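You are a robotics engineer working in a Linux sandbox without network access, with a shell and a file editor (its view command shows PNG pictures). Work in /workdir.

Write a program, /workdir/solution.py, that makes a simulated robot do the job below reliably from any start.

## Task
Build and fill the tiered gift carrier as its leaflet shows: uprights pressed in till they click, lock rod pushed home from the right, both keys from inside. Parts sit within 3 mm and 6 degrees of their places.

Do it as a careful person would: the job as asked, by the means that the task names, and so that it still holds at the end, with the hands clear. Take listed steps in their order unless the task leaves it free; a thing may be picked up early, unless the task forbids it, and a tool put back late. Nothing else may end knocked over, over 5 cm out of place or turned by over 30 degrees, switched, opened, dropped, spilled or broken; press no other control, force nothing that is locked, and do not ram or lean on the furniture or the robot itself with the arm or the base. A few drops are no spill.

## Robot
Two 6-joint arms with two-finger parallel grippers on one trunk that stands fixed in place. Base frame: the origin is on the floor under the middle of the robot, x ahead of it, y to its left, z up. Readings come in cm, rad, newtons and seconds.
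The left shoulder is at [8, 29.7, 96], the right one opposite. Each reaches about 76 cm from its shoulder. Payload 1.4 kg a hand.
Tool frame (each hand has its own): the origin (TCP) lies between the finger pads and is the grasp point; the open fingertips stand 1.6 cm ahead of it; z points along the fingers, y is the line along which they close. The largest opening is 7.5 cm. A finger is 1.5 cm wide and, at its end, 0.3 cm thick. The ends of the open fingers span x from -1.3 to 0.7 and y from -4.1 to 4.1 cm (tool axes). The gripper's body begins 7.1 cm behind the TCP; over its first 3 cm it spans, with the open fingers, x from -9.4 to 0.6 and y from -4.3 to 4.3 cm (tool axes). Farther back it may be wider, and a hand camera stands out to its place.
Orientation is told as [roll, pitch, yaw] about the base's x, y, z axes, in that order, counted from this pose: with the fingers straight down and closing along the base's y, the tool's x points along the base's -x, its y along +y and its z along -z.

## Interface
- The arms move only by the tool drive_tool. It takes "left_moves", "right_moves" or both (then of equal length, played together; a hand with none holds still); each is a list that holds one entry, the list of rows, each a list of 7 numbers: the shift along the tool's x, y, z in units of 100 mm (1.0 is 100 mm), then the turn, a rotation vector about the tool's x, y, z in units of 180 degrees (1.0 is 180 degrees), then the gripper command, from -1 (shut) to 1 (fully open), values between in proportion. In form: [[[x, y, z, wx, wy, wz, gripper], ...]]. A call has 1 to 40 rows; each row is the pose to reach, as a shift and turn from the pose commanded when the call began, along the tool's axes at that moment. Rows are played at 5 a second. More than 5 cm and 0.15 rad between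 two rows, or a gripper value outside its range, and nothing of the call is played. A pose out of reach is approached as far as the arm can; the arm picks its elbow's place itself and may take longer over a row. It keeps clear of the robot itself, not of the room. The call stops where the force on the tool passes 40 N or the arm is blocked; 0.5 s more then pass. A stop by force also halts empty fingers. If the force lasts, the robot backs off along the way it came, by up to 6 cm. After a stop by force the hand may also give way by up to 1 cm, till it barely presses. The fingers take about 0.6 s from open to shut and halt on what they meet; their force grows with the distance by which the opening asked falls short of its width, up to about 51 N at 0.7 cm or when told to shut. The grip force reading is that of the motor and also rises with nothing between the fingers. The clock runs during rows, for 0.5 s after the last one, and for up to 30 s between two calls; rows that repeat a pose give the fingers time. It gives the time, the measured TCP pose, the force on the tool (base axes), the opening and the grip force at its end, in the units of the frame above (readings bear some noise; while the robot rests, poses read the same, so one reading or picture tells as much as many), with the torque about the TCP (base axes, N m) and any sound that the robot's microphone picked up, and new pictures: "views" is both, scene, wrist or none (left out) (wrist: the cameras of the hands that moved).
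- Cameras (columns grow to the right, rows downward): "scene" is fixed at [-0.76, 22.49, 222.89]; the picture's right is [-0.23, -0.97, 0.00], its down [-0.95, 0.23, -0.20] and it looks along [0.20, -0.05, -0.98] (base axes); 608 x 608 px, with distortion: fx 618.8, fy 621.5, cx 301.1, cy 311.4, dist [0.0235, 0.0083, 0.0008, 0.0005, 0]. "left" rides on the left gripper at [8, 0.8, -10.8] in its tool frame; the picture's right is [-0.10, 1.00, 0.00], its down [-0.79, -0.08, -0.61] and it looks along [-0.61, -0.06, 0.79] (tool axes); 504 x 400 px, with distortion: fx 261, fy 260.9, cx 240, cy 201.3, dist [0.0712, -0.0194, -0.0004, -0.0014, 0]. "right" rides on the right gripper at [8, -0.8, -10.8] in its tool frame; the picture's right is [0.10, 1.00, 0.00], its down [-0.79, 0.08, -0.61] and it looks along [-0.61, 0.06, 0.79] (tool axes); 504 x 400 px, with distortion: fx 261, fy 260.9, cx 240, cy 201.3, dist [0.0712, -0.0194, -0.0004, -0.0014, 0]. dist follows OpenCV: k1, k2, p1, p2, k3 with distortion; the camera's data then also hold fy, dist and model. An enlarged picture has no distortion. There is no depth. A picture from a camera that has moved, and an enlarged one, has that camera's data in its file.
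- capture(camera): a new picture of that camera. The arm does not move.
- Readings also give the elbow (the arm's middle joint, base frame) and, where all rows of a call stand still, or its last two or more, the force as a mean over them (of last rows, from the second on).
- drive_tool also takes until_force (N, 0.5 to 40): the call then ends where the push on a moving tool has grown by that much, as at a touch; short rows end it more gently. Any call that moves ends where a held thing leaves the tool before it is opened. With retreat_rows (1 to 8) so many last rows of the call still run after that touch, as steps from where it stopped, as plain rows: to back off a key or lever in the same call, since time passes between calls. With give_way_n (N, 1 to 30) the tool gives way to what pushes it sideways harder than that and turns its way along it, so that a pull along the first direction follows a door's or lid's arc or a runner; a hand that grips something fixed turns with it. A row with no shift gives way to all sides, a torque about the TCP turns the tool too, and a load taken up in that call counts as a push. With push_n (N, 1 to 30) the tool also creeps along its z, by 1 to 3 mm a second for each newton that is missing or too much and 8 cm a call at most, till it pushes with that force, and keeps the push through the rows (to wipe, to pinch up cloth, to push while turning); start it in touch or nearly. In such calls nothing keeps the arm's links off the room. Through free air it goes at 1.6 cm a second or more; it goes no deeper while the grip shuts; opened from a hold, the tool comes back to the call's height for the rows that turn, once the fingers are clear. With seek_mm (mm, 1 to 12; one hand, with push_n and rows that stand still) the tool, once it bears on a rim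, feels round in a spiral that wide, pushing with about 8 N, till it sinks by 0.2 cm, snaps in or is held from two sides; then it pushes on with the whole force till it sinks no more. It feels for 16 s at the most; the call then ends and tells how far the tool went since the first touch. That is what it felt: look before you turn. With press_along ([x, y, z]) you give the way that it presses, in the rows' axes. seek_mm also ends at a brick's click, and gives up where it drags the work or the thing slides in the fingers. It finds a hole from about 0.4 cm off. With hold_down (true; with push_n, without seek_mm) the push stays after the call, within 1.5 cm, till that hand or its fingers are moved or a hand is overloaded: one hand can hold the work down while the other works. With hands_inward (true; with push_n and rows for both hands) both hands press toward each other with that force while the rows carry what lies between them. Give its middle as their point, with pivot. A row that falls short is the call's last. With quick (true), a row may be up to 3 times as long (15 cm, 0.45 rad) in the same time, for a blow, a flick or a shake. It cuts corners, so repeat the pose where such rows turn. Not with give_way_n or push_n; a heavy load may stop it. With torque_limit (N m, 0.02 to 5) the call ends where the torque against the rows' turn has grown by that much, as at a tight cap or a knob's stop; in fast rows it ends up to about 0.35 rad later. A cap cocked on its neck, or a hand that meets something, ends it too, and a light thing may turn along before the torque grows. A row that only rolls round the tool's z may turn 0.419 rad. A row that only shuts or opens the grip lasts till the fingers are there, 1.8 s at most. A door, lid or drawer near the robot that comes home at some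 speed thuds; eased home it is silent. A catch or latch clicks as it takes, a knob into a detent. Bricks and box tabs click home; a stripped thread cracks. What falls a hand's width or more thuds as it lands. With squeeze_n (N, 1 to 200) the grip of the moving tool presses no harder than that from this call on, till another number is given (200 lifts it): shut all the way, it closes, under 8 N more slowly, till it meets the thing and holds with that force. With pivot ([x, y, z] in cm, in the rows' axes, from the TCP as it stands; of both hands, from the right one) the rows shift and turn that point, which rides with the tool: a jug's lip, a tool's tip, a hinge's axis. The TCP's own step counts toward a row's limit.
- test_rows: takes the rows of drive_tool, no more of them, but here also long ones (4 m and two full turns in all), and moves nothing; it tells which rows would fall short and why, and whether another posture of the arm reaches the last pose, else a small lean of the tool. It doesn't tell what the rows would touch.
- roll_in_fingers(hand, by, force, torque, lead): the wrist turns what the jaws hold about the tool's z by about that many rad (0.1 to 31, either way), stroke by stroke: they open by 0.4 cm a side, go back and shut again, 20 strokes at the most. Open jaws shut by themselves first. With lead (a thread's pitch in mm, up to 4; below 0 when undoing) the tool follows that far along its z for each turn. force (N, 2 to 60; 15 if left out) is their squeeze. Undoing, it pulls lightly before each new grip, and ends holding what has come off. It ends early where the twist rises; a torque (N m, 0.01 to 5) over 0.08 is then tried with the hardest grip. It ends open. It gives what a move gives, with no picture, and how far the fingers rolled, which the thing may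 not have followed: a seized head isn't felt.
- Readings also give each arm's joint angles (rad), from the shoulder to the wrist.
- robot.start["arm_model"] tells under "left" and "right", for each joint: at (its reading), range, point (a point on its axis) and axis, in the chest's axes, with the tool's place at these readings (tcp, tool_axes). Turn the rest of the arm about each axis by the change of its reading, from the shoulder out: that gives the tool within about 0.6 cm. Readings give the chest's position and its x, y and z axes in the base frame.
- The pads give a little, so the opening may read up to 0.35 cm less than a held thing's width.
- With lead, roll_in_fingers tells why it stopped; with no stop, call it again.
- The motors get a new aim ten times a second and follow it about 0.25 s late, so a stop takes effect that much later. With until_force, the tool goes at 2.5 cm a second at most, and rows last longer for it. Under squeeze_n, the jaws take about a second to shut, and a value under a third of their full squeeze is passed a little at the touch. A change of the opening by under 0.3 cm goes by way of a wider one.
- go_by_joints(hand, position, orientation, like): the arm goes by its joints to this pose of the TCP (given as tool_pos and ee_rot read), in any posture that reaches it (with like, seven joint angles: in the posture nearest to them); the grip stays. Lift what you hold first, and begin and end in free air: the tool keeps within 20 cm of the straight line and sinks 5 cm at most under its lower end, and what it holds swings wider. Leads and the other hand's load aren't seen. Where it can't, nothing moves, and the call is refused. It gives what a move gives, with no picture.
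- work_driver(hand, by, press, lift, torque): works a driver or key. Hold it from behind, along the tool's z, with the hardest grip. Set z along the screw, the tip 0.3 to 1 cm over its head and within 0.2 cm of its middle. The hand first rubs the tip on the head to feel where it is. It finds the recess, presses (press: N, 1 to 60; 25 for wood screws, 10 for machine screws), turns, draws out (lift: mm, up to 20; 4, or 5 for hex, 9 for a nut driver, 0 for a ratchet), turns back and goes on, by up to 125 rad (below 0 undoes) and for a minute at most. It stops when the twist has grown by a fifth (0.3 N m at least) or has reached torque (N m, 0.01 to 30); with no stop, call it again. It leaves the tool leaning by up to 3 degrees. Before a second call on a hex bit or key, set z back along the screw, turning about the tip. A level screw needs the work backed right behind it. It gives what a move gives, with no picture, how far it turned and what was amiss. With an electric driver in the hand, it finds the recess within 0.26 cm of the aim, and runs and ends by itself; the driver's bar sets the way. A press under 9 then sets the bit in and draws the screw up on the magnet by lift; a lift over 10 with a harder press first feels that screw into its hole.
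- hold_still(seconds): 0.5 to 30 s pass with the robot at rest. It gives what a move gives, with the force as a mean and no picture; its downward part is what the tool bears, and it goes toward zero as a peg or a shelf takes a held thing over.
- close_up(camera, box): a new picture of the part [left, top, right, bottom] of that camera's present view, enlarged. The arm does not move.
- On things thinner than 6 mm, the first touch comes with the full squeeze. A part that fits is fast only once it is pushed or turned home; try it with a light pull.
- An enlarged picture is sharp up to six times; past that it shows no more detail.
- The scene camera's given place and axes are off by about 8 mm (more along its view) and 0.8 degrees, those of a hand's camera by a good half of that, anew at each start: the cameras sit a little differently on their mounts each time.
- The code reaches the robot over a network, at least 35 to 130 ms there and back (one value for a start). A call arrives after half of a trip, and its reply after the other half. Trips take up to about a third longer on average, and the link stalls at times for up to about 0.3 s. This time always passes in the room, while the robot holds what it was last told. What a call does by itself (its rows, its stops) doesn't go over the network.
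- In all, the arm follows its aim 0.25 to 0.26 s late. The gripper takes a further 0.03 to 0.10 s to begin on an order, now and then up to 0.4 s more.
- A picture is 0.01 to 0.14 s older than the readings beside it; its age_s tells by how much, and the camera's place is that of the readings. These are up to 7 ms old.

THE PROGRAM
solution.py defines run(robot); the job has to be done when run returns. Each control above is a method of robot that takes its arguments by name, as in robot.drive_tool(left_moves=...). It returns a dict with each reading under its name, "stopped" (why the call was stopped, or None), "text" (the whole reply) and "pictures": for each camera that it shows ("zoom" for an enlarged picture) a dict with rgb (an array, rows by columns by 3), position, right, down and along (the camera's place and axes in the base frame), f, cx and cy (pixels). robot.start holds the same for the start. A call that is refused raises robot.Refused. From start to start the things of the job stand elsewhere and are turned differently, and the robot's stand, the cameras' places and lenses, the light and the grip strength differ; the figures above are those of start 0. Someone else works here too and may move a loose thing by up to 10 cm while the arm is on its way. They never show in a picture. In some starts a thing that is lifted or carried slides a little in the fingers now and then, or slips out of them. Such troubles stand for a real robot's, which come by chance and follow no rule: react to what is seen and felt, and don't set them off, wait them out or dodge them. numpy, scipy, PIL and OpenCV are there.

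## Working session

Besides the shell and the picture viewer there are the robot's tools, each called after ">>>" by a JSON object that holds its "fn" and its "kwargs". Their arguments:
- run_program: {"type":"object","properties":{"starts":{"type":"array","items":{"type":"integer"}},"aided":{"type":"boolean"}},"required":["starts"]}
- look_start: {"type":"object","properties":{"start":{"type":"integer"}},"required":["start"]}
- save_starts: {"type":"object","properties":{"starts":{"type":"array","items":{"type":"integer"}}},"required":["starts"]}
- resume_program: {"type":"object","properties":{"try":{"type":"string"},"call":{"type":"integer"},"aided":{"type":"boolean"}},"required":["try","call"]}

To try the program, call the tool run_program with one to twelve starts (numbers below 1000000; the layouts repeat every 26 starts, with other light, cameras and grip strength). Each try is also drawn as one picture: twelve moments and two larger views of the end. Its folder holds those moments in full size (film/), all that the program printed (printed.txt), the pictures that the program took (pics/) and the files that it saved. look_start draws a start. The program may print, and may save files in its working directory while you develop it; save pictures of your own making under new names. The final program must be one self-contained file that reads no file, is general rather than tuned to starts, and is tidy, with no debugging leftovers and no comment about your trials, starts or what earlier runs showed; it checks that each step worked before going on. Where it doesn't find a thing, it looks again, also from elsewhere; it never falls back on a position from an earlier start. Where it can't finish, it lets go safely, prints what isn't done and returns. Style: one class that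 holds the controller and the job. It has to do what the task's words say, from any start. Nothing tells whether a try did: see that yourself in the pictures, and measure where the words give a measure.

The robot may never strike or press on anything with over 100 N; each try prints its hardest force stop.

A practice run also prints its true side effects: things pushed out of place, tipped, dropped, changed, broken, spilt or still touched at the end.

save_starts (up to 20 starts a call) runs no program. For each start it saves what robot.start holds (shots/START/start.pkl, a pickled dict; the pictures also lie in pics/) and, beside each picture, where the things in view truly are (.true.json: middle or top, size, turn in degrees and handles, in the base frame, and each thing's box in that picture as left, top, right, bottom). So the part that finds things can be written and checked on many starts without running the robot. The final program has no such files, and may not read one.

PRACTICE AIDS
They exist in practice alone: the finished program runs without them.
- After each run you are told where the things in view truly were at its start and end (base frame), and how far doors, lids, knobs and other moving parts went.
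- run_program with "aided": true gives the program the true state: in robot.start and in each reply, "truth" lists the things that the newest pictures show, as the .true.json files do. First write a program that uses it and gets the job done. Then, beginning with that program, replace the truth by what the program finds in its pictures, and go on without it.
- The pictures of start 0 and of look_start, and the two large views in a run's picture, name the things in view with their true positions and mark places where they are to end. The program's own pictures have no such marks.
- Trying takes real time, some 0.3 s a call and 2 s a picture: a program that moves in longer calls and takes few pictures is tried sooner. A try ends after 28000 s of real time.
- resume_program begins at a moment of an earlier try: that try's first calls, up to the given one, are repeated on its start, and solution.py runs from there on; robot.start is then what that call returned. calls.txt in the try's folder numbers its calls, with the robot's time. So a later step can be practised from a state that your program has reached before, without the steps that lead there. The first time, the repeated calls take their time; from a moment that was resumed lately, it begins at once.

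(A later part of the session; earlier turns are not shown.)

```bash
cd /workdir; cat src/e_arm.py src/e_find.py src/f_class.py
```

```text
# ---------------------------------------------------------------- the arm's geometry

JOINTS = [0, 1, 3, 4, 5, 6]
STIFFNESS = np.array([80, 80, 80, 11, 11, 11]) * 100.0
SQUARE = np.array([0, 0, 1, 1, 1, 0]) * math.pi / 2
STRETCHED = 0.4  # the angle below which an elbow is too nearly straight
INWARD = 1.22  # how far a shoulder may swing inward before the elbow meets the trunk


def chain(arm, angles):
    """The tool's pose, the joints' axes and points on them."""
    motion, axes, points = np.eye(4), [], []
    for axis, point, change in zip(arm.axes, arm.points, angles - arm.at):
        axes.append(motion[:3, :3] @ axis)
        points.append(apply(motion, point))
        swing = turn(axis * change)
        motion = motion @ pose(point - swing @ point, swing)
    return motion @ arm.tool, np.array(axes), np.array(points)


def make_arm(model, chest):
    """The arm's model, restated for the square posture: upper arm up, forearm ahead, fingers down."""
    arm = Record(at=np.array(model['at'])[JOINTS], axes=np.array([unit(model['axis'][k]) for k in JOINTS]),
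                 points=apply(chest, np.array(model['point'])[JOINTS]),
                 tool=chest @ pose(model['tcp'], Rotation.from_matrix(np.array(model['tool_axes']).T).as_matrix()))
    tool, axes, points = chain(arm, SQUARE)
    wrist = np.array([points[5, 0], points[5, 1], points[4, 2]])
    limits = np.array(model['range'])[JOINTS]
    limits[0, 1] = min(limits[0, 1], INWARD)
    return Record(at=SQUARE, axes=axes, points=points, tool=tool, wrist=wrist, range=limits,
                  wrist_in_tool=apply(inverse(tool), wrist))


def joint_angles(arm, tools):
    """The joint angles for tool poses (..., 4, 4), elbow up; not a number where a pose is too far."""
    foot, shoulder, elbow, knuckle = arm.points[:4]
    wrist = tools[..., :3, :3] @ arm.wrist_in_tool + tools[..., :3, 3] - foot
    heading = np.arctan2(wrist[..., 1], wrist[..., 0])
    rows = tools[..., :3, :3] @ DOWN
    cos, sin = np.cos(heading)[..., None], np.sin(heading)[..., None]
    out, across = cos * rows[..., 0, :] + sin * rows[..., 1, :], cos * rows[..., 1, :] - sin * rows[..., 0, :]
    pitch, roll = np.arctan2(out[..., 2], rows[..., 2, 2]), -np.arcsin(np.clip(across[..., 2], -1, 1))
    spin = np.arctan2(across[..., 0], across[..., 1])
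    drop = knuckle[2] - arm.wrist[2]
    ahead = np.hypot(wrist[..., 0], wrist[..., 1]) + drop * np.sin(pitch) - (shoulder[0] - foot[0])
    above = wrist[..., 2] + drop * np.cos(pitch) - (shoulder[2] - foot[2])
    upper, fore = np.linalg.norm(elbow - shoulder), np.linalg.norm(knuckle - elbow)
    cosine = (ahead ** 2 + above ** 2 - upper ** 2 - fore ** 2) / (2 * upper * fore)
    bend = np.arccos(np.where(np.abs(cosine) < 1, cosine, np.nan))
    lean = np.arctan2(ahead, above) - np.arctan2(fore * np.sin(bend), upper + fore * cosine)
    bend = bend - math.atan2(knuckle[0] - elbow[0], knuckle[2] - elbow[2])
    signs = np.sign(arm.axes[range(6), (2, 1, 1, 1, 0, 2)])
    return SQUARE + signs * np.stack([heading, lean, bend, pitch - lean - bend, roll, spin], axis=-1)


def swerved(arm, angles, shift):
    """The posture in which the tool is shifted by so much."""
    return joint_angles(arm, shifted(chain(arm, angles)[0], shift))


def within_reach(arm, tool):
    """The pose, drawn in toward the shoulder as far as it takes to keep the elbow bent."""
    inward = 0.05 * unit(arm.points[1] - apply(tool, arm.wrist_in_tool))
    while not joint_angles(arm, tool)[2] > STRETCHED and inward @ (arm.points[1] - apply(tool, arm.wrist_in_tool)) > 1:
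        tool = shifted(tool, inward)
    return tool


def joint_room(arm, tools):
    """How far the postures for the tool poses are from a joint limit, a stretched elbow or a locked wrist."""
    angles = joint_angles(arm, tools)
    room = np.minimum(angles - arm.range[:, 0], arm.range[:, 1] - angles).min(-1)
    room = np.minimum(room, np.minimum((angles[..., 2] - STRETCHED) / 2, 1.25 - np.abs(angles[..., 4] - SQUARE[4])))
    return np.nan_to_num(room, nan=-1.0)


def cramp(room):
    """What it costs to work with so little room in the joints."""
    return 0.06 / np.maximum(room - 0.04, 0.01)


def error_twists(arm, angles):
    """How the true tool differs from its reading (6, 24), for errors of one standard deviation each.

    They are: the joints' zero points, their sag under weight, the arm's mounting, and what remains at the tool.
    """
    tool, axes, points = chain(arm, angles)
    joints = np.c_[np.cross(points, axes), axes].T * DEG
    levers = (np.cross(apply(tool, (-4, 0, -9)) - points, -Z) * axes).sum(1)
    return np.c_[joints * (1.0, 1.0, 1.0, 1.8, 1.8, 2.2), joints * levers * (0, 0.015, 0.02, 0.06, 0.06, 0.06),
                 freedom(pose(arm.points[0]), 0.12, 0.12), freedom(tool, 0.09, 0.18)]


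def bends(arm, angles, point, force):
    """How far the joints' commands must lead them to press with a force (N) at a point."""
    _, axes, points = chain(arm, angles)
    return (np.cross(point - points, force) * axes).sum(1) / STIFFNESS


def tool_reading(reply, name):
    rotation = Rotation.from_euler('xyz', reply[name + '_ee_rot']).as_matrix() @ DOWN
    return pose(reply[name + '_tool_pos'], rotation), np.array(reply[name + '_joint angles'])[JOINTS]


# ---------------------------------------------------------------- finding things by their colour and outline

COLOURS = dict(table=(0, 0, 0), shadow=(0, 0, -0.6), black=(0, 0, -1.5), white=(0.08, -0.08, 0.43),
               wood=(0.31, -0.12, -0.7), red=(0.9, -0.13, -0.63), gold=(0.23, -0.65, -0.2), orange=(0.38, -1.2, -0.2),
               blue=(-0.23, 0.25, -0.35), green=(-0.28, -0.39, -0.3))
CELL = 0.3
GRID = np.stack(np.meshgrid(np.arange(12, 80, CELL), np.arange(-75, 75, CELL)), axis=-1)


def cells(points):
    return ((points[..., :2] - GRID[0, 0]) / CELL).round().astype(np.int32)


def from_above(view, image, height):
    """An image of the view, laid out over the level plane at that height; and which cells it covers."""
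    points = np.dstack([GRID, np.full(GRID.shape[:2], height)])
    pixels = project(view, points)[0].astype(np.float32)
    return cv2.remap(image, pixels, None, cv2.INTER_LINEAR), in_picture(view, points)


def colour_map(view, height):
    """For each pixel the number of the nearest colour, taken relative to the colour of the table."""
    tone = np.log(cv2.GaussianBlur(view.rgb, (0, 0), 0.7).astype(np.float32) + 8)
    colour = np.dstack([tone[..., 0] - tone[..., 1], tone[..., 2] - tone[..., 1], tone.mean(2)])
    plan, covered = from_above(view, colour, height)
    grey = plan[covered & (GRID[..., 0] > 25) & (GRID[..., 0] < 62)]
    grey = grey[(np.abs(grey[:, :2]).max(1) < 0.25) & (grey[:, 2] > 4.0)]
    colour -= np.median(grey, axis=0) if len(grey) > 100 else (-0.04, -0.02, 4.9)
    return np.argmin([(((colour - np.float32(entry)) * np.float32((1, 1, 0.4))) ** 2).sum(2)
                      for entry in COLOURS.values()], axis=0)


def paint(image, view, points):
    """Clear the image where the view shows the hull of the points."""
    pixels, depth = project(view, points)
    if depth.min() > 3:
        cv2.fillConvexPoly(image, cv2.convexHull(pixels.round().astype(np.int32)), 0)


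def without(view, colours, bodies):
    """The colour map with these bodies painted over in the table's colour."""
    colours = colours.astype(np.uint8)
    for shape, frame in bodies:
        paint(colours, view, apply(frame, shape.hull))
    return colours


def stencils(shape, frame, sight):
    """Filters that take the mean over the shape's outline, as seen along the sight line, and over a band around it."""
    size, fine = 2 * math.ceil((shape.radius + 4) / CELL) + 1, CELL / 3
    inside = np.zeros((3 * size, 3 * size), np.uint8)
    for piece in shape.pieces:
        points = apply(frame, piece)
        shadow = (points[:, :2] - points[:, 2:] * sight[:2] / sight[2]) / fine + 3 * size // 2
        cv2.fillConvexPoly(inside, cv2.convexHull(shadow.round().astype(np.int32)), 1)
    away = cv2.distanceTransform(1 - inside, cv2.DIST_L2, 3) * fine
    return [cv2.resize(np.float32(9 * area / area.sum()), (size, size), interpolation=cv2.INTER_AREA)
            for area in (inside, (away > 0.5) & (away < 1.7))]


def print_shown(view, shape, frame, others):
    """Above 0 if the view shows print where a body has its label, below 0 if it shows that face plain."""
    eye, points = view.frame[:3, 3], apply(frame, shape.label)
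    points = points[in_picture(view, points) & ~hidden(eye, points, others)]
    columns, rows = project(view, points)[0].round().astype(int).T
    slopes = np.hypot(*[slope[rows, columns] for slope in view.slopes]).max(1, initial=0)
    facing = np.clip(3 * frame[:3, 2] @ unit(eye - frame[:3, 3]) - 0.6, 0, 1)
    return facing * (np.clip(slopes / 0.03 - 0.5, 0, 1) - 0.2).sum() / len(shape.label)


def credit(view, wanted, shape, frame, others):
    """How well (0 to 1) the view bears out a body: by its edges in all directions, and by the wanted colour."""
    edges = visible_edges(view, [(shape, frame)], others)
    if len(edges.owner) < 8:
        return 0.0
    steps, trust = edge_steps(view, edges, 1.5)
    support, amount = edges.weight * trust * (np.abs(steps) < 1.5), edges.weight.sum()
    match = support.sum() / max(amount, 5)
    due, found = ((edges.normals * weights[:, None]).T @ edges.normals for weights in (edges.weight, support))
    weakest = np.linalg.eigvals(np.linalg.solve(due + np.eye(2), found + match * np.eye(2))).real.min()
    outside = np.ones(wanted.shape, np.uint8)
    for piece in shape.pieces:
        paint(outside, view, apply(frame, piece))
    away = cv2.distanceTransform(outside, cv2.DIST_L2, 3) * project(view, apply(frame, shape.middle))[1] / view.f
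    filled, spilt = (wanted[area].sum() / max(area.sum(), 1) for area in (away == 0, (away > 0.25) & (away < 1)))
    hull = apply(frame, shape.hull)
    shown = (in_picture(view, hull) & ~hidden(view.frame[:3, 3], hull, others)).mean()
    side_up = 1 if shape.label is None else min(1, 0.9 + print_shown(view, shape, frame, others))
    return (match + weakest) / 2 * (0.55 + 0.45 * shown) * min(1, 0.5 + filled) * (1 - spilt) * min(1, 0.6 + amount / 60) * side_up


def sightings(view, colours, kind, rest, names, height, others):
    """Where the view shows a part of this kind, in these colours, resting so at this height: (credit, pose)."""
    extent = np.ptp(apply(rest, kind.shape.hull), axis=0)
    wanted = np.isin(colours, [list(COLOURS).index(name) for name in names])
    layers, covered = from_above(view, np.float32(np.dstack([wanted, colours > 1])), height + extent[2] / 2)
    if layers[..., 0].sum() * CELL ** 2 < 0.08 * extent[0] * extent[1]:
        return []
    left, top, width, depth = cv2.boundingRect((layers[..., 0] > 0.3).astype(np.uint8))
    window = np.s_[max(top - 9, 0):top + depth + 9, max(left - 9, 0):left + width + 9]
    sight = np.r_[GRID[layers[..., 0] > 0.3].mean(0), height] - view.frame[:3, 3]
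    even = kind.even and rest is kind.rest
    yaws = np.arange(0, math.pi if even else 2 * math.pi, np.clip(0.6 * extent[:2].min() / extent.max(), 0.05, 0.25))
    scores = []
    for yaw in yaws:
        inside, around = stencils(kind.shape, flat(0, 0, -extent[2] / 2, yaw) @ rest, sight)
        scores.append(cv2.filter2D(layers[window][..., 0], -1, inside) - 1.5 * cv2.filter2D(layers[window][..., 1], -1, around))
    best, headings, found = np.max(scores, axis=0) * covered[window], yaws[np.argmax(scores, axis=0)], []
    while best.max() > 0.25 and len(found) < 4:
        cell = np.unravel_index(best.argmax(), best.shape)
        spot, tries = GRID[window][cell], []
        for swing in ([0] if even else [0, math.pi]) + ([-0.4, 0.4] if extent.max() < 4 else []):
            frame = flat(*spot, height, headings[cell] + swing)
            twists = freedom(frame, (0.5, 0.5, 0.2), (0.3, 0.3, 5 if extent.max() > 6 else 10))
            frame = fit_alone(view, kind.shape, frame @ rest, twists, others)
            tries.append((credit(view, wanted, kind.shape, frame, others), frame))
        found.append(max(tries, key=lambda entry: entry[0]))
        best[np.linalg.norm(GRID[window] - spot, axis=2) < max(2.5, 0.45 * extent[:2].max())] = 0
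    return found


# ---------------------------------------------------------------- the leaflet

TIERS = ('round', 'slotted', 'lid')
CLEARANCE = 2.0  # how far a travelling hand keeps from everything
FAINT = 0.6  # the credit up to which a sighting is passed over
SURE = 0.87  # the credit from which on a part is not taken for anything else


def leaflet():
    """The steps in their order. Places are in the base's frame: x to the right, y away from the robot, z up.

    A part comes in along its path of offsets from the place; it is lined up afresh at each of them.
    """
    steps = []

    def add(name, kind, place, path, support=None, colours=None, holes=()):
        steps.append(Record(name=name, kind=kind, place=place, path=[np.array(offset, float) for offset in path],
                            support=support, colours=colours, holes=holes, part=None, seat=None, done=False))
        return steps[-1]

    def lowered(*heights):
        return [Z * height for height in heights]

    sides = (('left', -1), ('right', 1))
    uprights = [add(f'{name} upright', 'upright', flat(8.7 * side, 0, 1.8), lowered(3.0, 1.55)) for name, side in sides]
    lower = add('round-welled tray', 'round', flat(0, 0, 1.8), lowered(19.0, 17.4, 14.6, 1.0))
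    for depth, y in (('back', 1), ('front', -1)):
        for name, side in sides:
            add(f'{depth} {name} tin', 'tin', flat(3.6 * side, 2.6 * y, 2.8), lowered(5.0, 1.3), lower,
                ['blue' if side == y else 'green'])
    upper = add('slotted tray', 'slotted', flat(0, 0, 5.7), lowered(15.1, 13.5, 10.7, 1.0), lower)
    for name, x, colours in (('left', -4.6, ['white']), ('right', 4.6, ['white']), ('middle', 0, ['orange', 'gold'])):
        add(f'{name} tea finger', 'finger', flat(x, 0, 6.7), lowered(5.0, 1.3), upper, colours)
    add('lid', 'lid', flat(0, 0, 9.6), lowered(11.2, 9.6, 6.8, 1.0), upper)
    add('lock rod', 'rod', flat(9.28, 0, 11.9), [X * left for left in (21.1, 19.8, 18.5, 11.9, 10.6, 2.4, 1.1)],
        holes=np.array([(8.7, 0, 11.9), (0, 0, 11.9)]))
    add('handle bar', 'bar', flat(0, 0, 16.52), lowered(4.8, 3.35))
    for (name, side), upright in zip(sides, uprights):
        add(f'{name} key', 'key', flat(8.1 * side, 0, 17.72, math.pi * (side < 0)),
            [(-2.6 * side, 0, 1.6), (-2.5 * side, 0, 0.3)], upright)
    return steps


class Setback(Exception):
    """Something did not go as planned."""


class CarrierBuilder:
    """Keeps one joint estimate of the arms' errors, the cameras and the parts, and builds the carrier with it."""

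    def __init__(self, robot):
        self.robot, start = robot, robot.start
        self.random = np.random.default_rng(0)
        self.kinds, self.steps = all_kinds(), leaflet()
        self.jaws, self.palm = (jaw_shape(-1), jaw_shape(1)), palm_shape()
        self.links = [block((-4, -4.5, -4), (4, 4.5, 30.5)), forearm_shape(), wrist_shape()]
        self.plinth = block((-30, -45, 0), (16.5, 45, 88), 0), np.eye(4)
        self.trunk = [self.plinth, (block((-30, -38, 0), (15, 38, 125), 0), np.eye(4))]
        self.state, self.doubt = np.zeros(0), np.zeros((0, 0))
        self.table = self.add_node(None, flat(0, 0, 74))
        self.loosen(self.table, self.table.local, (0, 0, 0.3), 0)
        self.scene = self.add_camera('scene', None, camera_frame(start['pictures']['scene']), (0.8, 0.8, 1.5), 0.8)
        self.hands = [self.add_hand(name, side) for name, side in (('left', 1), ('right', -1))]
        self.parts = [self.add_part('base', ['wood'])] + [self.add_part(step.kind, step.colours) for step in self.steps]
        self.base, self.stands, self.area, self.surveyed, self.clicks = self.parts[0], None, None, False, 0
        for hand in self.hands:
            hand.haze = self.allot(1)
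        self.note(start)

    # ------------------------------------------------------------ the estimate

    def allot(self, count, variance=0.0):
        start = len(self.state)
        self.state, self.doubt = np.pad(self.state, (0, count)), np.pad(self.doubt, (0, count))
        self.doubt[start:, start:] = variance * np.eye(count)
        return slice(start, start + count)

    def forget(self, slot, variance=0.0):
        self.state[slot] = self.doubt[slot] = self.doubt[:, slot] = 0
        self.doubt[slot, slot] = variance * np.eye(slot.stop - slot.start)

    def add_node(self, parent, local, **details):
        return Record(parent=parent, local=local, slot=self.allot(6), arm=None, **details)

    def add_camera(self, name, parent, frame, shifts, turns):
        local = frame if parent is None else inverse(parent.reading) @ frame
        camera = self.add_node(parent, local, name=name, lens=lens_of(self.robot.start['pictures'][name]))
        self.loosen(camera, frame, shifts, turns)
        return camera

    def add_hand(self, name, side):
        start = self.robot.start
        arm = make_arm(start['arm_model'][name], pose(start['chest position']))
        reading, angles = tool_reading(start, name)
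        hand = Record(name=name, side=side, arm=arm, parent=None, slot=self.allot(24, 1.0), reading=reading, angles=angles,
                      aim=reading, errors=error_twists(arm, angles), asked=7.5, load=None, guides=[])
        hand.camera = self.add_camera(name, hand, camera_frame(start['pictures'][name]), (0.3, 0.3, 0.7), 0.35)
        return hand

    def add_part(self, name, colours):
        kind = self.kinds[name]
        return self.add_node(self.table, np.eye(4), name=name, kind=kind, shape=kind.shape, colours=colours or kind.colours,
                             known=False, credit=0.0, failed=[], unsure=False)

    def pose_of(self, node, state=None):
        state = self.state if state is None else state
        if node.arm:
            return screw(node.errors @ state[node.slot]) @ node.reading
        local = node.local @ screw(state[node.slot])
        return self.pose_of(node.parent, state) @ local if node.parent else local

    def middle(self, part):
        return apply(self.pose_of(part), part.shape.middle)

    def rates_of(self, node):
        """The twist of a node for each entry of the state."""
        rates = self.rates_of(node.parent) if node.parent else np.zeros((6, len(self.state)))
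        rates[:, node.slot] = node.errors if node.arm else carried(self.pose_of(node))
        return rates

    def loosen(self, node, frame, shifts, turns):
        """Grow the doubt about a node by shifts (cm) along and turns (degrees) about the axes of a frame."""
        twists = carried(inverse(self.pose_of(node))) @ freedom(frame, shifts, turns)
        self.doubt[node.slot, node.slot] += twists @ twists.T

    def distrust(self, hand):
        """Grow the doubt about an arm's errors."""
        self.doubt[hand.slot, hand.slot] += np.diag([0.03] * 18 + [9.0] * 6)

    def pin(self, hand, point, direction, miss):
        """Learn from touch: a point of the load is not `miss` off its line through the carrier, as was thought."""
        row = np.r_[direction, np.cross(point, direction)] @ (self.rates_of(hand.load) - self.rates_of(self.base))
        if miss ** 2 > 4 * (row @ self.doubt @ row + 0.08 ** 2):
            self.distrust(hand)
        gain = self.doubt @ row / (row @ self.doubt @ row + 0.08 ** 2)
        self.state, self.doubt = self.state - gain * miss, self.doubt - np.outer(gain, row @ self.doubt)

    def attach(self, part, parent, frame, shifts, turns, axes=None):
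        """Start afresh with a part that is at about this pose and moves with the parent."""
        part.parent, part.local, part.known, part.credit = parent, inverse(self.pose_of(parent)) @ frame, True, 1.0
        self.forget(part.slot)
        self.loosen(part, pose(self.middle(part)) if axes is None else axes, shifts, turns)

    def note(self, reply):
        """Take in the readings. The part of a tool's error that no model explains is renewed as the arm moves."""
        for hand in self.hands:
            reading, angles = tool_reading(reply, hand.name)
            keep = math.exp(-max(0.0, np.linalg.norm(angles - hand.angles) - 0.002) / 0.6)
            rest = slice(hand.slot.stop - 6, hand.slot.stop)
            self.state[rest] *= keep
            self.doubt[rest] *= keep
            self.doubt[:, rest] *= keep
            self.doubt[rest, rest] += (1 - keep ** 2) * np.eye(6)
            hand.reading, hand.angles, hand.errors = reading, angles, error_twists(hand.arm, angles)
            hand.opening, hand.squeeze = reply[hand.name + '_opening'], reply[hand.name + '_grasp_force']
            hand.force = np.array(reply[hand.name + '_contact_force'])

    def reading_for(self, hand, tool):
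        """What the arm reads when its tool truly has this pose."""
        reading, angles = tool, hand.angles
        for _ in range(3):
            found = joint_angles(hand.arm, reading)
            angles = found if np.isfinite(found).all() else angles
            reading = screw(-error_twists(hand.arm, angles) @ self.state[hand.slot]) @ tool
        return reading

    def height(self):
        return self.pose_of(self.table)[2, 3]

    def bodies(self, parts):
        return [(part.shape, self.pose_of(part)) for part in parts if part.known]

    def gripper(self, tool, opening):
        jaws = [(jaw, tool @ pose(side * Y * opening / 2)) for jaw, side in zip(self.jaws, (-1, 1))]
        return jaws + [(self.palm, tool)]

    def arm_bodies(self, hand, angles):
        """Blocks around the upper arm, the forearm and the wrist."""
        tool, axes, points = chain(hand.arm, angles)
        wrist = apply(tool, hand.arm.wrist_in_tool)
        frames = []
        for start, end in ((points[1], points[2]), (points[2], points[3]), (wrist, points[3])):
            ahead = unit(end - start)
            frames.append(pose(start, np.array([np.cross(axes[1], ahead), axes[1], ahead]).T))
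        return list(zip(self.links, frames))

    def posture(self, hand):
        """The joint angles as they truly are."""
        angles = joint_angles(hand.arm, self.pose_of(hand))
        return angles if np.isfinite(angles).all() else hand.angles

    def robot_bodies(self, hand):
        return self.gripper(self.pose_of(hand), hand.opening) + self.arm_bodies(hand, self.posture(hand))

    def other(self, hand):
        return self.hands[hand is self.hands[0]]
```

```bash
cd /workdir; cat src/g_motion.py src/h_vision.py
```

```text
    # ------------------------------------------------------------ moving

    def call(self, control, **arguments):
        try:
            return getattr(self.robot, control)(**arguments)
        except self.robot.Refused as refusal:
            raise Setback(f'the robot refused: {refusal}') from None

    def play(self, hand, aims, opening=None, **options):
        """Lead the hand's command through these poses."""
        hand.asked = hand.asked if opening is None else opening
        grip = float(np.clip(2 * hand.asked / 7.5 - 1, -1, 1))
        for start in range(0, len(aims), 20):
            moves = [inverse(hand.aim) @ within_reach(hand.arm, aim) for aim in aims[start:start + 20]]
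            rows = [[*(move[:3, 3] / 10).tolist(), *(turn_of(move) / math.pi).tolist(), grip] for move in moves]
            reply = self.call('drive_tool', **{hand.name + '_moves': [rows]}, **options)
            self.note(reply)
            self.clicks += any(sound in str(reply.get('heard')) for sound in ('snap', 'click'))
            hand.aim = hand.aim @ pose(moves[-1][:3, 3], turn(turn_of(moves[-1])))
            if reply['stopped'] or 'out of reach' in reply['text']:
                hand.aim = hand.reading
                raise Setback(reply['stopped'] or 'the arm does not reach')
            if 'leant on' in reply['text']:
                raise Setback('the arm touched something')

    def aim_at(self, hand, aim, step=2.0, **options):
        distance, angle = apart(hand.aim, aim)
        count = max(1, math.ceil(max(distance / step, angle / 0.1)))
        self.play(hand, [blend(hand.aim, aim, (k + 1) / count) for k in range(count)], **options)

    def glide(self, hand, tool, step=2.0, **options):
        """Go straight to a true pose of the tool; the command keeps its present lead over the reading."""
        self.aim_at(hand, self.reading_for(hand, tool) @ inverse(hand.reading) @ hand.aim, step, **options)
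        self.check_lead(hand, 2.8)

    def check_lead(self, hand, most):
        """The arm must have followed its command; if not, the command comes back to it."""
        if apart(hand.aim, hand.reading)[0] > most:
            self.aim_at(hand, blend(hand.aim, hand.reading, 0.9))
            if apart(hand.aim, hand.reading)[0] > 0.7 * most:
                hand.aim = hand.reading
            raise Setback('the arm is held back')

    def set_jaws(self, hand, opening, **options):
        self.play(hand, [hand.aim], opening, **options)

    def close_in(self, hand, tool, tolerance, point=(0, 0, 0), way=None, tries=4):
        """Correct till a point that rides with the tool is where this pose has it; along the way it matters less.

        False if something holds the hand back.
        """
        lead, force = hand.aim[:3, 3] - hand.reading[:3, 3], hand.force
        for _ in range(tries):
            error = apply(tool, point) - apply(self.pose_of(hand), point)
            if way is not None:
                error -= 0.7 * way * (error @ way)
            if np.linalg.norm(error) < tolerance and apart(tool, self.pose_of(hand))[1] < 0.12 * tolerance:
                break
            self.glide(hand, tool)
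            if np.linalg.norm(hand.aim[:3, 3] - hand.reading[:3, 3] - lead) > 1.1 or np.linalg.norm(hand.force - force) > 9:
                return False
        return True

    def feel(self, hand, tool, way, press, reach):
        """Go on along the line through a pose till the command leads by `press`, or to `reach` beyond that pose."""
        for _ in range(12):
            gone = (self.pose_of(hand)[:3, 3] - tool[:3, 3]) @ way
            if (hand.aim[:3, 3] - hand.reading[:3, 3]) @ way > press or gone > reach:
                break
            self.glide(hand, shifted(tool, way * (gone + 0.35)), 0.8)

    def obstacles(self, hand, leave=None):
        parts = [part for part in self.parts if part is not leave and part is not hand.load]
        return self.bodies(parts) + self.robot_bodies(self.other(hand)) + self.trunk

    def free_gaps(self, points):
        """How far points are above the table and short of the stands behind the parts."""
        gaps = points[:, 2] - self.height()
        if self.stands:
            limits = np.where(points[:, 1] > self.stands.split + 3, self.stands.left, self.stands.right)
            gaps = np.minimum(gaps, np.maximum(limits, self.stands.least) - points[:, 0])
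        return gaps

    def path_gaps(self, hand, path, obstacles):
        """The clearance of the hand, its wrist and its load at each posture of a path."""
        held = [(hand.load.shape, inverse(self.pose_of(hand)) @ self.pose_of(hand.load))] if hand.load else []
        skin = skins(self.gripper(np.eye(4), max(hand.opening, hand.asked)) + held)
        points = np.array([np.vstack([apply(chain(hand.arm, angles)[0], skin), skins(self.arm_bodies(hand, angles)[2:])])
                           for angles in path])
        crowd = points.reshape(-1, 3)
        return np.minimum(gap_to(crowd, obstacles), self.free_gaps(crowd)).reshape(len(path), -1).min(1)

    def detours(self, hand, start, goal):
        """Ways (lists of postures) to the goal: by raised postures, backed off the ends, and around the front."""
        random, ways = self.random, [[start, goal]]
        backs = [-chain(hand.arm, end)[0][:3, 2] for end in (start, goal)]
        for count in range(360):
            shares = np.sort(random.random(2) * 0.3 + (0, 0.7)) if count % 2 else random.random(1)
            vias = list(start + np.outer(shares, goal - start))
            first, last = (swerved(hand.arm, end, random.uniform(0, 14) * Z + random.uniform(0, 8) * back)
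                           for end, back in zip((start, goal), backs))
            if count % 3 == 0:
                vias = [swerved(hand.arm, via, random.normal((-8, 0, 2), (6, 4, 3)))
                        for via in start + np.outer(random.uniform((0.2, 0.7), (0.7, 1)), goal - start)]
            else:
                vias += (0.08 + count / 1200) * random.normal((0, -1.2, -0.2, 0.8, 0, 0), 0.7, (len(vias), 6))
            ways.append([start, *([first] * (count % 5 < 2)), *vias[:count % 7], *([last] * (count % 4 < 2)), goal])
        return ways

    def route(self, hand, goal):
        """Postures from here to the goal along a short way that keeps well clear of everything; a load stays low over the table."""
        start, obstacles = self.posture(hand), self.obstacles(hand)
        ends = np.minimum(self.path_gaps(hand, [start, goal], obstacles), CLEARANCE) - 0.25

        def lengths(way):
            return np.r_[0, np.cumsum(np.linalg.norm(np.diff(way, axis=0) * (50, 45, 35, 25, 20, 12), axis=1) + 1e-6)]

        def along(way, shares):
            return np.array([np.interp(shares * lengths(way)[-1], lengths(way), joint) for joint in np.transpose(way)]).T

        def effort(way):
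            if not np.isfinite(way).all():
                return np.inf
            tools = np.array([chain(hand.arm, angles)[0] for angles in way])
            if joint_room(hand.arm, tools[1:-1]).min(initial=1) < 0.03:
                return np.inf
            tolls = np.ones(len(way))
            if hand.load:
                beside = np.maximum(self.area[0] - tools[:, :2, 3], 0).max(1)
                tolls += ((tools[:, 2, 3] - self.height()) / 8) ** 2 + (beside / 2) ** 2
            return np.diff(lengths(way)) @ (tolls[:-1] + tolls[1:])

        def want(way, spacing):
            length = lengths(way)[-1]
            shares = np.linspace(0, 1, 2 + math.ceil(length / spacing))
            needed = np.minimum(np.minimum(ends[0] + 0.12 * length * shares, ends[1] + 0.12 * length * shares[::-1]), CLEARANCE)
            return ((needed - self.path_gaps(hand, along(way, shares), obstacles)) / np.maximum(needed, 0.3)).max()

        best, least = None, 0.6
        for cost, way in sorted(((effort(way), way) for way in self.detours(hand, start, goal)), key=lambda entry: entry[0]):
            if cost < np.inf and least > 0 and want(way, 9.0) < max(least - 0.03, 0) and (lack := want(way, 2.0)) < least:
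                best, least = way, lack
        if best is None:
            raise Setback('the way is not free')
        for _ in range(150 if hand.load else 0):
            way, number = list(along(best, np.linspace(0, 1, 6)) if len(best) < 6 else best), self.random.integers(1, 5)
            smooth = (way[number - 1] + 2 * way[number] + way[number + 1]) / 4
            way[number] = swerved(hand.arm, smooth, self.random.normal(-Z, 2.5))
            if effort(way) < effort(best) and want(way, 9.0) <= max(least, 0) and want(way, 2.0) <= max(least, 0):
                best = way
        shares = np.linspace(0, 1, 3 + math.ceil(lengths(best)[-1] / (2.4 if least <= 0 else 1.6)))[1:]
        return along(best, shares - 0.6 * np.sin(2 * math.pi * shares) / (2 * math.pi))

    def travel(self, hand, tool, opening=None):
        """Take the tool through free air to a true pose."""
        if opening is not None and abs(opening - hand.asked) > 0.2:
            self.set_jaws(hand, opening)
        reading = self.reading_for(hand, tool)
        if joint_room(hand.arm, np.array([tool, reading])).min() < 0:
            raise Setback('the arm does not reach')
        path = self.route(hand, joint_angles(hand.arm, tool))
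        leads = np.linspace(np.nan_to_num(joint_angles(hand.arm, hand.aim) - self.posture(hand)),
                            joint_angles(hand.arm, reading) - path[-1], len(path))
        aims, last = [], hand.aim
        for aim in (chain(hand.arm, angles)[0] for angles in path + leads):
            distance, angle = apart(last, aim)
            count = math.ceil(max(distance / 4.8, angle / 0.145, 0.1))
            aims += [blend(last, aim, (k + 1) / count) for k in range(count)]
            last = aim
        self.play(hand, aims)
        self.check_lead(hand, 2.4 if hand.load else 1.3)

    def park(self, hand):
        """Swing an arm out to the side, and as far back as it takes to leave the scene camera its view."""
        work = np.array(list(product(range(28, 60, 4), range(-32, 33, 4), (75, 88))), float)

        def cost(tool):
            bodies = self.gripper(tool, 5.0) + self.arm_bodies(hand, joint_angles(hand.arm, tool))
            return hidden(np.array(self.robot.start['pictures']['scene']['position']), work, bodies).mean() - tool[0, 3] / 300

        tool = min((flat(*hand.arm.points[0, :2], height, heading * DEG * hand.side) @ pose(X * reach, DOWN)
                    for heading, reach, height in ((90, 25, 100), (115, 25, 100), (130, 32, 96))), key=cost)
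        if apart(self.pose_of(hand), tool)[0] > 4:
            self.travel(hand, tool)

    # ------------------------------------------------------------ looking

    def picture(self, camera, points=None):
        """A new picture, enlarged so that it just holds the points."""
        size = camera.lens.size
        half, middle = size / 2, size / 2
        if points is not None:
            pixels, depths = project(Record(frame=self.pose_of(camera), **vars(camera.lens)), points)
            pixels, finest = np.clip(pixels, 0, size), 0.028 * camera.lens.f / max(depths.mean(), 1.0)
            half = min(max((np.ptp(pixels, axis=0) / size).max() + 0.04, 1 / 6, finest), 1) * size / 2
            middle = np.clip((pixels.min(0) + pixels.max(0)) / 2, half, size - half)
        reply = self.call('close_up', camera=camera.name, box=np.r_[middle - half, middle + half].round().astype(int).tolist())
        view = make_view(reply['pictures']['zoom'], self.pose_of(camera))
        view.camera = camera
        return view

    def screens(self, leave=()):
        """All that can hide something: the parts, both arms and the plinth that they stand on."""
        parts = [part for part in self.parts if not among(part, leave)]
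        return self.bodies(parts) + [body for hand in self.hands for body in self.robot_bodies(hand)] + [self.plinth]

    def haze_rates(self, view, node):
        """How a node seems to shift with the state: a hand's camera misjudges the distance of the hand's load."""
        hand, rates = view.camera.parent, np.zeros((3, len(self.state)))
        if hand and node is hand.load:
            rates[:, hand.haze.start] = node.kind.haze * unit(self.middle(node) - view.frame[:3, 3])
        return rates

    def see(self, view, nodes, least=0.55, others=None):
        """Fit the nodes' shapes to the view together and learn from those that match. Each is told its match."""
        view.frame = self.pose_of(view.camera)
        owners = visible_edges(view, self.bodies(nodes), self.screens(nodes) if others is None else others, -10)
        amounts = np.bincount(owners.owner, owners.weight, len(nodes))
        for node in nodes:
            node.match, node.amount = 0.0, 0.0
        nodes = [node for node, amount in zip(nodes, amounts) if amount > 6]
        if not nodes:
            return
        rates = np.array([self.rates_of(node) for node in nodes]) - self.rates_of(view.camera)
        hazes = np.array([self.haze_rates(view, node) for node in nodes])
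        rates[:, :3] += hazes
        sizes, axes = np.linalg.eigh(self.doubt)
        root = axes * np.sqrt(np.maximum(sizes, 0))
        sizes, axes = np.linalg.svd(np.vstack(rates) @ root, full_matrices=False)[1:]
        basis = root @ axes[sizes > 1e-5].T

        def posed(values):
            state = self.state + basis @ values
            back = view.frame @ inverse(self.pose_of(view.camera, state))
            return [(node.shape, shifted(back @ self.pose_of(node, state), haze @ state)) for node, haze in zip(nodes, hazes)]

        result = fit(view, posed, rates @ basis, self.screens(nodes) if others is None else others, least)
        if result:
            self.state = self.state + basis @ result.values
            self.doubt = self.doubt - basis @ (np.eye(len(result.values)) - result.spread) @ basis.T
            view.frame = self.pose_of(view.camera)
            for node, match, amount in zip(nodes, result.matches, result.amounts):
                node.match, node.amount = min(1.0, match / node.shape.clarity), amount

    def known(self):
        return [part for part in self.parts if part.known]

    def agreement(self, parts):
        """How much of the parts' edges the last view confirmed, and how much it should have shown."""
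        parts = [part for part in parts if part.known]
        return np.array([sum(part.match * part.amount for part in parts), sum(part.amount for part in parts)])

    def family(self, part):
        return [other for other in self.known() if other is part or other.parent is part]

    def unsettle(self, part, shifts, turns):
        """Grow the doubt about a part in the ways that it can have shifted."""
        if part.parent.arm:
            self.loosen(part, self.pose_of(part.parent) @ pose(Z), (0.4, 0.02, 0.4), (0.7, 8, 0.7))
        else:
            self.loosen(part, pose(self.middle(part)), shifts, turns)

    def reconsider(self, view, prior, witnesses, good, doubt_more):
        """If the witnesses fit less than well, fit the view afresh with more doubt; keep that if it is clearly better.

        The prior is the estimate as it was before the view; it is returned with the doubt that proved right.
        """
        support, shown = self.agreement(witnesses)
        if shown < 8 or support > good * shown:
            return prior
        steady, scores = (self.state, self.doubt), [(part.match, part.amount) for part in self.known()]
        self.state, self.doubt = prior[0], prior[1].copy()
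        doubt_more()
        looser = self.state, self.doubt
        self.see(view, self.known())
        better, visible = self.agreement(witnesses)
        if better > max(support + 2, (support / shown + 0.1) * visible, 0.55 * visible):
            return looser
        self.state, self.doubt = steady
        for part, score in zip(self.known(), scores):
            part.match, part.amount = score
        return prior

    def study(self, view, suspect=None, shifts=0.5, turns=7):
        """Learn from a view. A poor fit may mean that the suspect has shifted, or that an arm is far off its reading."""
        prior = self.state, self.doubt
        self.see(view, self.known())
        if suspect:
            prior = self.reconsider(view, prior, self.family(suspect), 0.8, lambda: self.unsettle(suspect, shifts, turns))
        for hand in self.hands:
            witnesses = [part for part in self.known() if (part is hand.load) != (view.camera is hand.camera)]
            prior = self.reconsider(view, prior, witnesses, 0.7, lambda: self.distrust(hand))

    def look(self, camera, points=None, suspect=None, shifts=0.5, turns=7):
        self.study(self.picture(camera, points), suspect, shifts, turns)

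    def blur(self, hand, tool, part, twists):
        """How much of the doubt (twists) about a part would be left after a picture taken with the tool there."""
        view = Record(frame=tool @ inverse(self.pose_of(hand)) @ self.pose_of(hand.camera), **vars(hand.camera.lens))
        screens = self.bodies(other for other in self.parts if other is not part) + self.gripper(tool, 6.0)
        edges = visible_edges(view, self.bodies([part]), screens)
        rows = (edges.normals[:, None] @ edges.rates)[:, 0] @ twists
        return np.sqrt(np.trace(np.linalg.inv(rows.T @ (rows * edges.weight[:, None]) + np.eye(twists.shape[1]))))

    def sight_jaws(self, hand):
        """Learn how a camera sits on its hand from the open jaws."""
        tool = self.pose_of(hand)
        view = self.picture(hand.camera, apply(tool, corners((-2, -4.6, -2), (0.7, 4.6, 2.5))))
        jaws = [self.add_node(hand, inverse(tool) @ frame, shape=shape, known=True)
                for shape, frame in self.gripper(tool, hand.opening)[:2]]
        for jaw in jaws:
            self.loosen(jaw, tool, 0.04, 0.15)
        self.see(view, jaws, 0.5, [])

    def standing_at(self, point):
        """The known parts that take up this spot of the table."""
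        spot = np.array([[*point[:2], self.height() + 0.6]])
        return [part for part in self.known()
                if gap_to(spot, [(block(part.shape.hull.min(0), part.shape.hull.max(0), 0), self.pose_of(part))])[0] < 0.4]

    def admit(self, view, candidates, doubtful, frame, worth):
        """Take a sighting for one of the candidates, which are all alike; it ousts doubtful parts of less credit."""
        middle = apply(frame, candidates[0].shape.middle)
        rivals = self.standing_at(middle)
        for rival in rivals:
            if among(rival, candidates) and np.linalg.norm(self.middle(rival) - middle) < 2.5:
                rival.credit = max(rival.credit, worth)
        part = min(candidates, key=lambda part: part.known * (part.credit - 0.5 * among(part, rivals)))
        ousted = rivals + [part] if part.known else rivals
        if all(among(other, doubtful) and other.credit < worth - 0.03 for other in ousted):
            for other in ousted:
                other.known = False
            self.lay(part, frame, 0.5, 4, view.camera)
            self.see(view, [part], 0.5)
            part.known, part.credit, part.unsure = part.match > 0.5, worth, self.surveyed and len(part.kind.rests) > 1

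    def find(self, views):
        """Search the views for the parts that aren't known for sure, the large ones first."""
        for names in (('base', 'round', 'slotted', 'lid', 'bar', 'upright'), ('rod', 'finger', 'tin'), ('key',)):
            doubtful = [part for part in self.parts if part.name in names and not (part.known and part.credit > SURE)]
            sorts, found = {}, []
            for part in doubtful:
                sorts.setdefault((part.name, *part.colours), []).append(part)
            for view in views if sorts else ():
                view.frame, screens = self.pose_of(view.camera), self.screens(doubtful)
                settled = self.bodies(part for part in self.parts if not among(part, doubtful))
                colours = without(view, colour_map(view, self.height()), settled)
                for alike in sorts.values():
                    kind, wanted, fallen = alike[0].kind, alike[0].colours, self.surveyed and not all(part.known for part in alike)
                    for rest in kind.rests if fallen else [kind.rest]:
                        found += [(worth, alike, view, inverse(view.frame) @ frame) for worth, frame in
                                  sightings(view, colours, kind, rest, wanted, self.height(), screens) if worth > FAINT]
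            for worth, alike, view, local in sorted(found, key=lambda entry: -entry[0]):
                self.admit(view, alike, doubtful, self.pose_of(view.camera) @ local, worth)

    def lay(self, part, frame, shift, swing, camera):
        """Take a part as lying on the table where a camera shows it: it shares the errors of that camera's pose."""
        rest = rest_of(part.kind, frame)
        spot = frame @ inverse(rest)
        point, yaw = pose((*spot[:2, 3], self.height())), yaw_of(spot) % (-math.pi if part is self.base else 2 * math.pi)
        frame = point @ flat(0, 0, 0, yaw) @ rest
        self.attach(part, self.table, frame, (shift, shift, 0.015), (0.1, 0.1, swing))
        rates = carried(inverse(point)) @ (self.rates_of(camera) - self.rates_of(self.table))
        sight = point[:3, 3] - self.pose_of(camera)[:3, 3]
        rates[:3] -= np.outer(sight / sight[2], rates[2])
        rates[3:5] = 0
        spread = np.eye(len(self.state))
        spread[part.slot] += carried(inverse(frame) @ point) @ rates
        self.doubt = spread @ self.doubt @ spread.T
```

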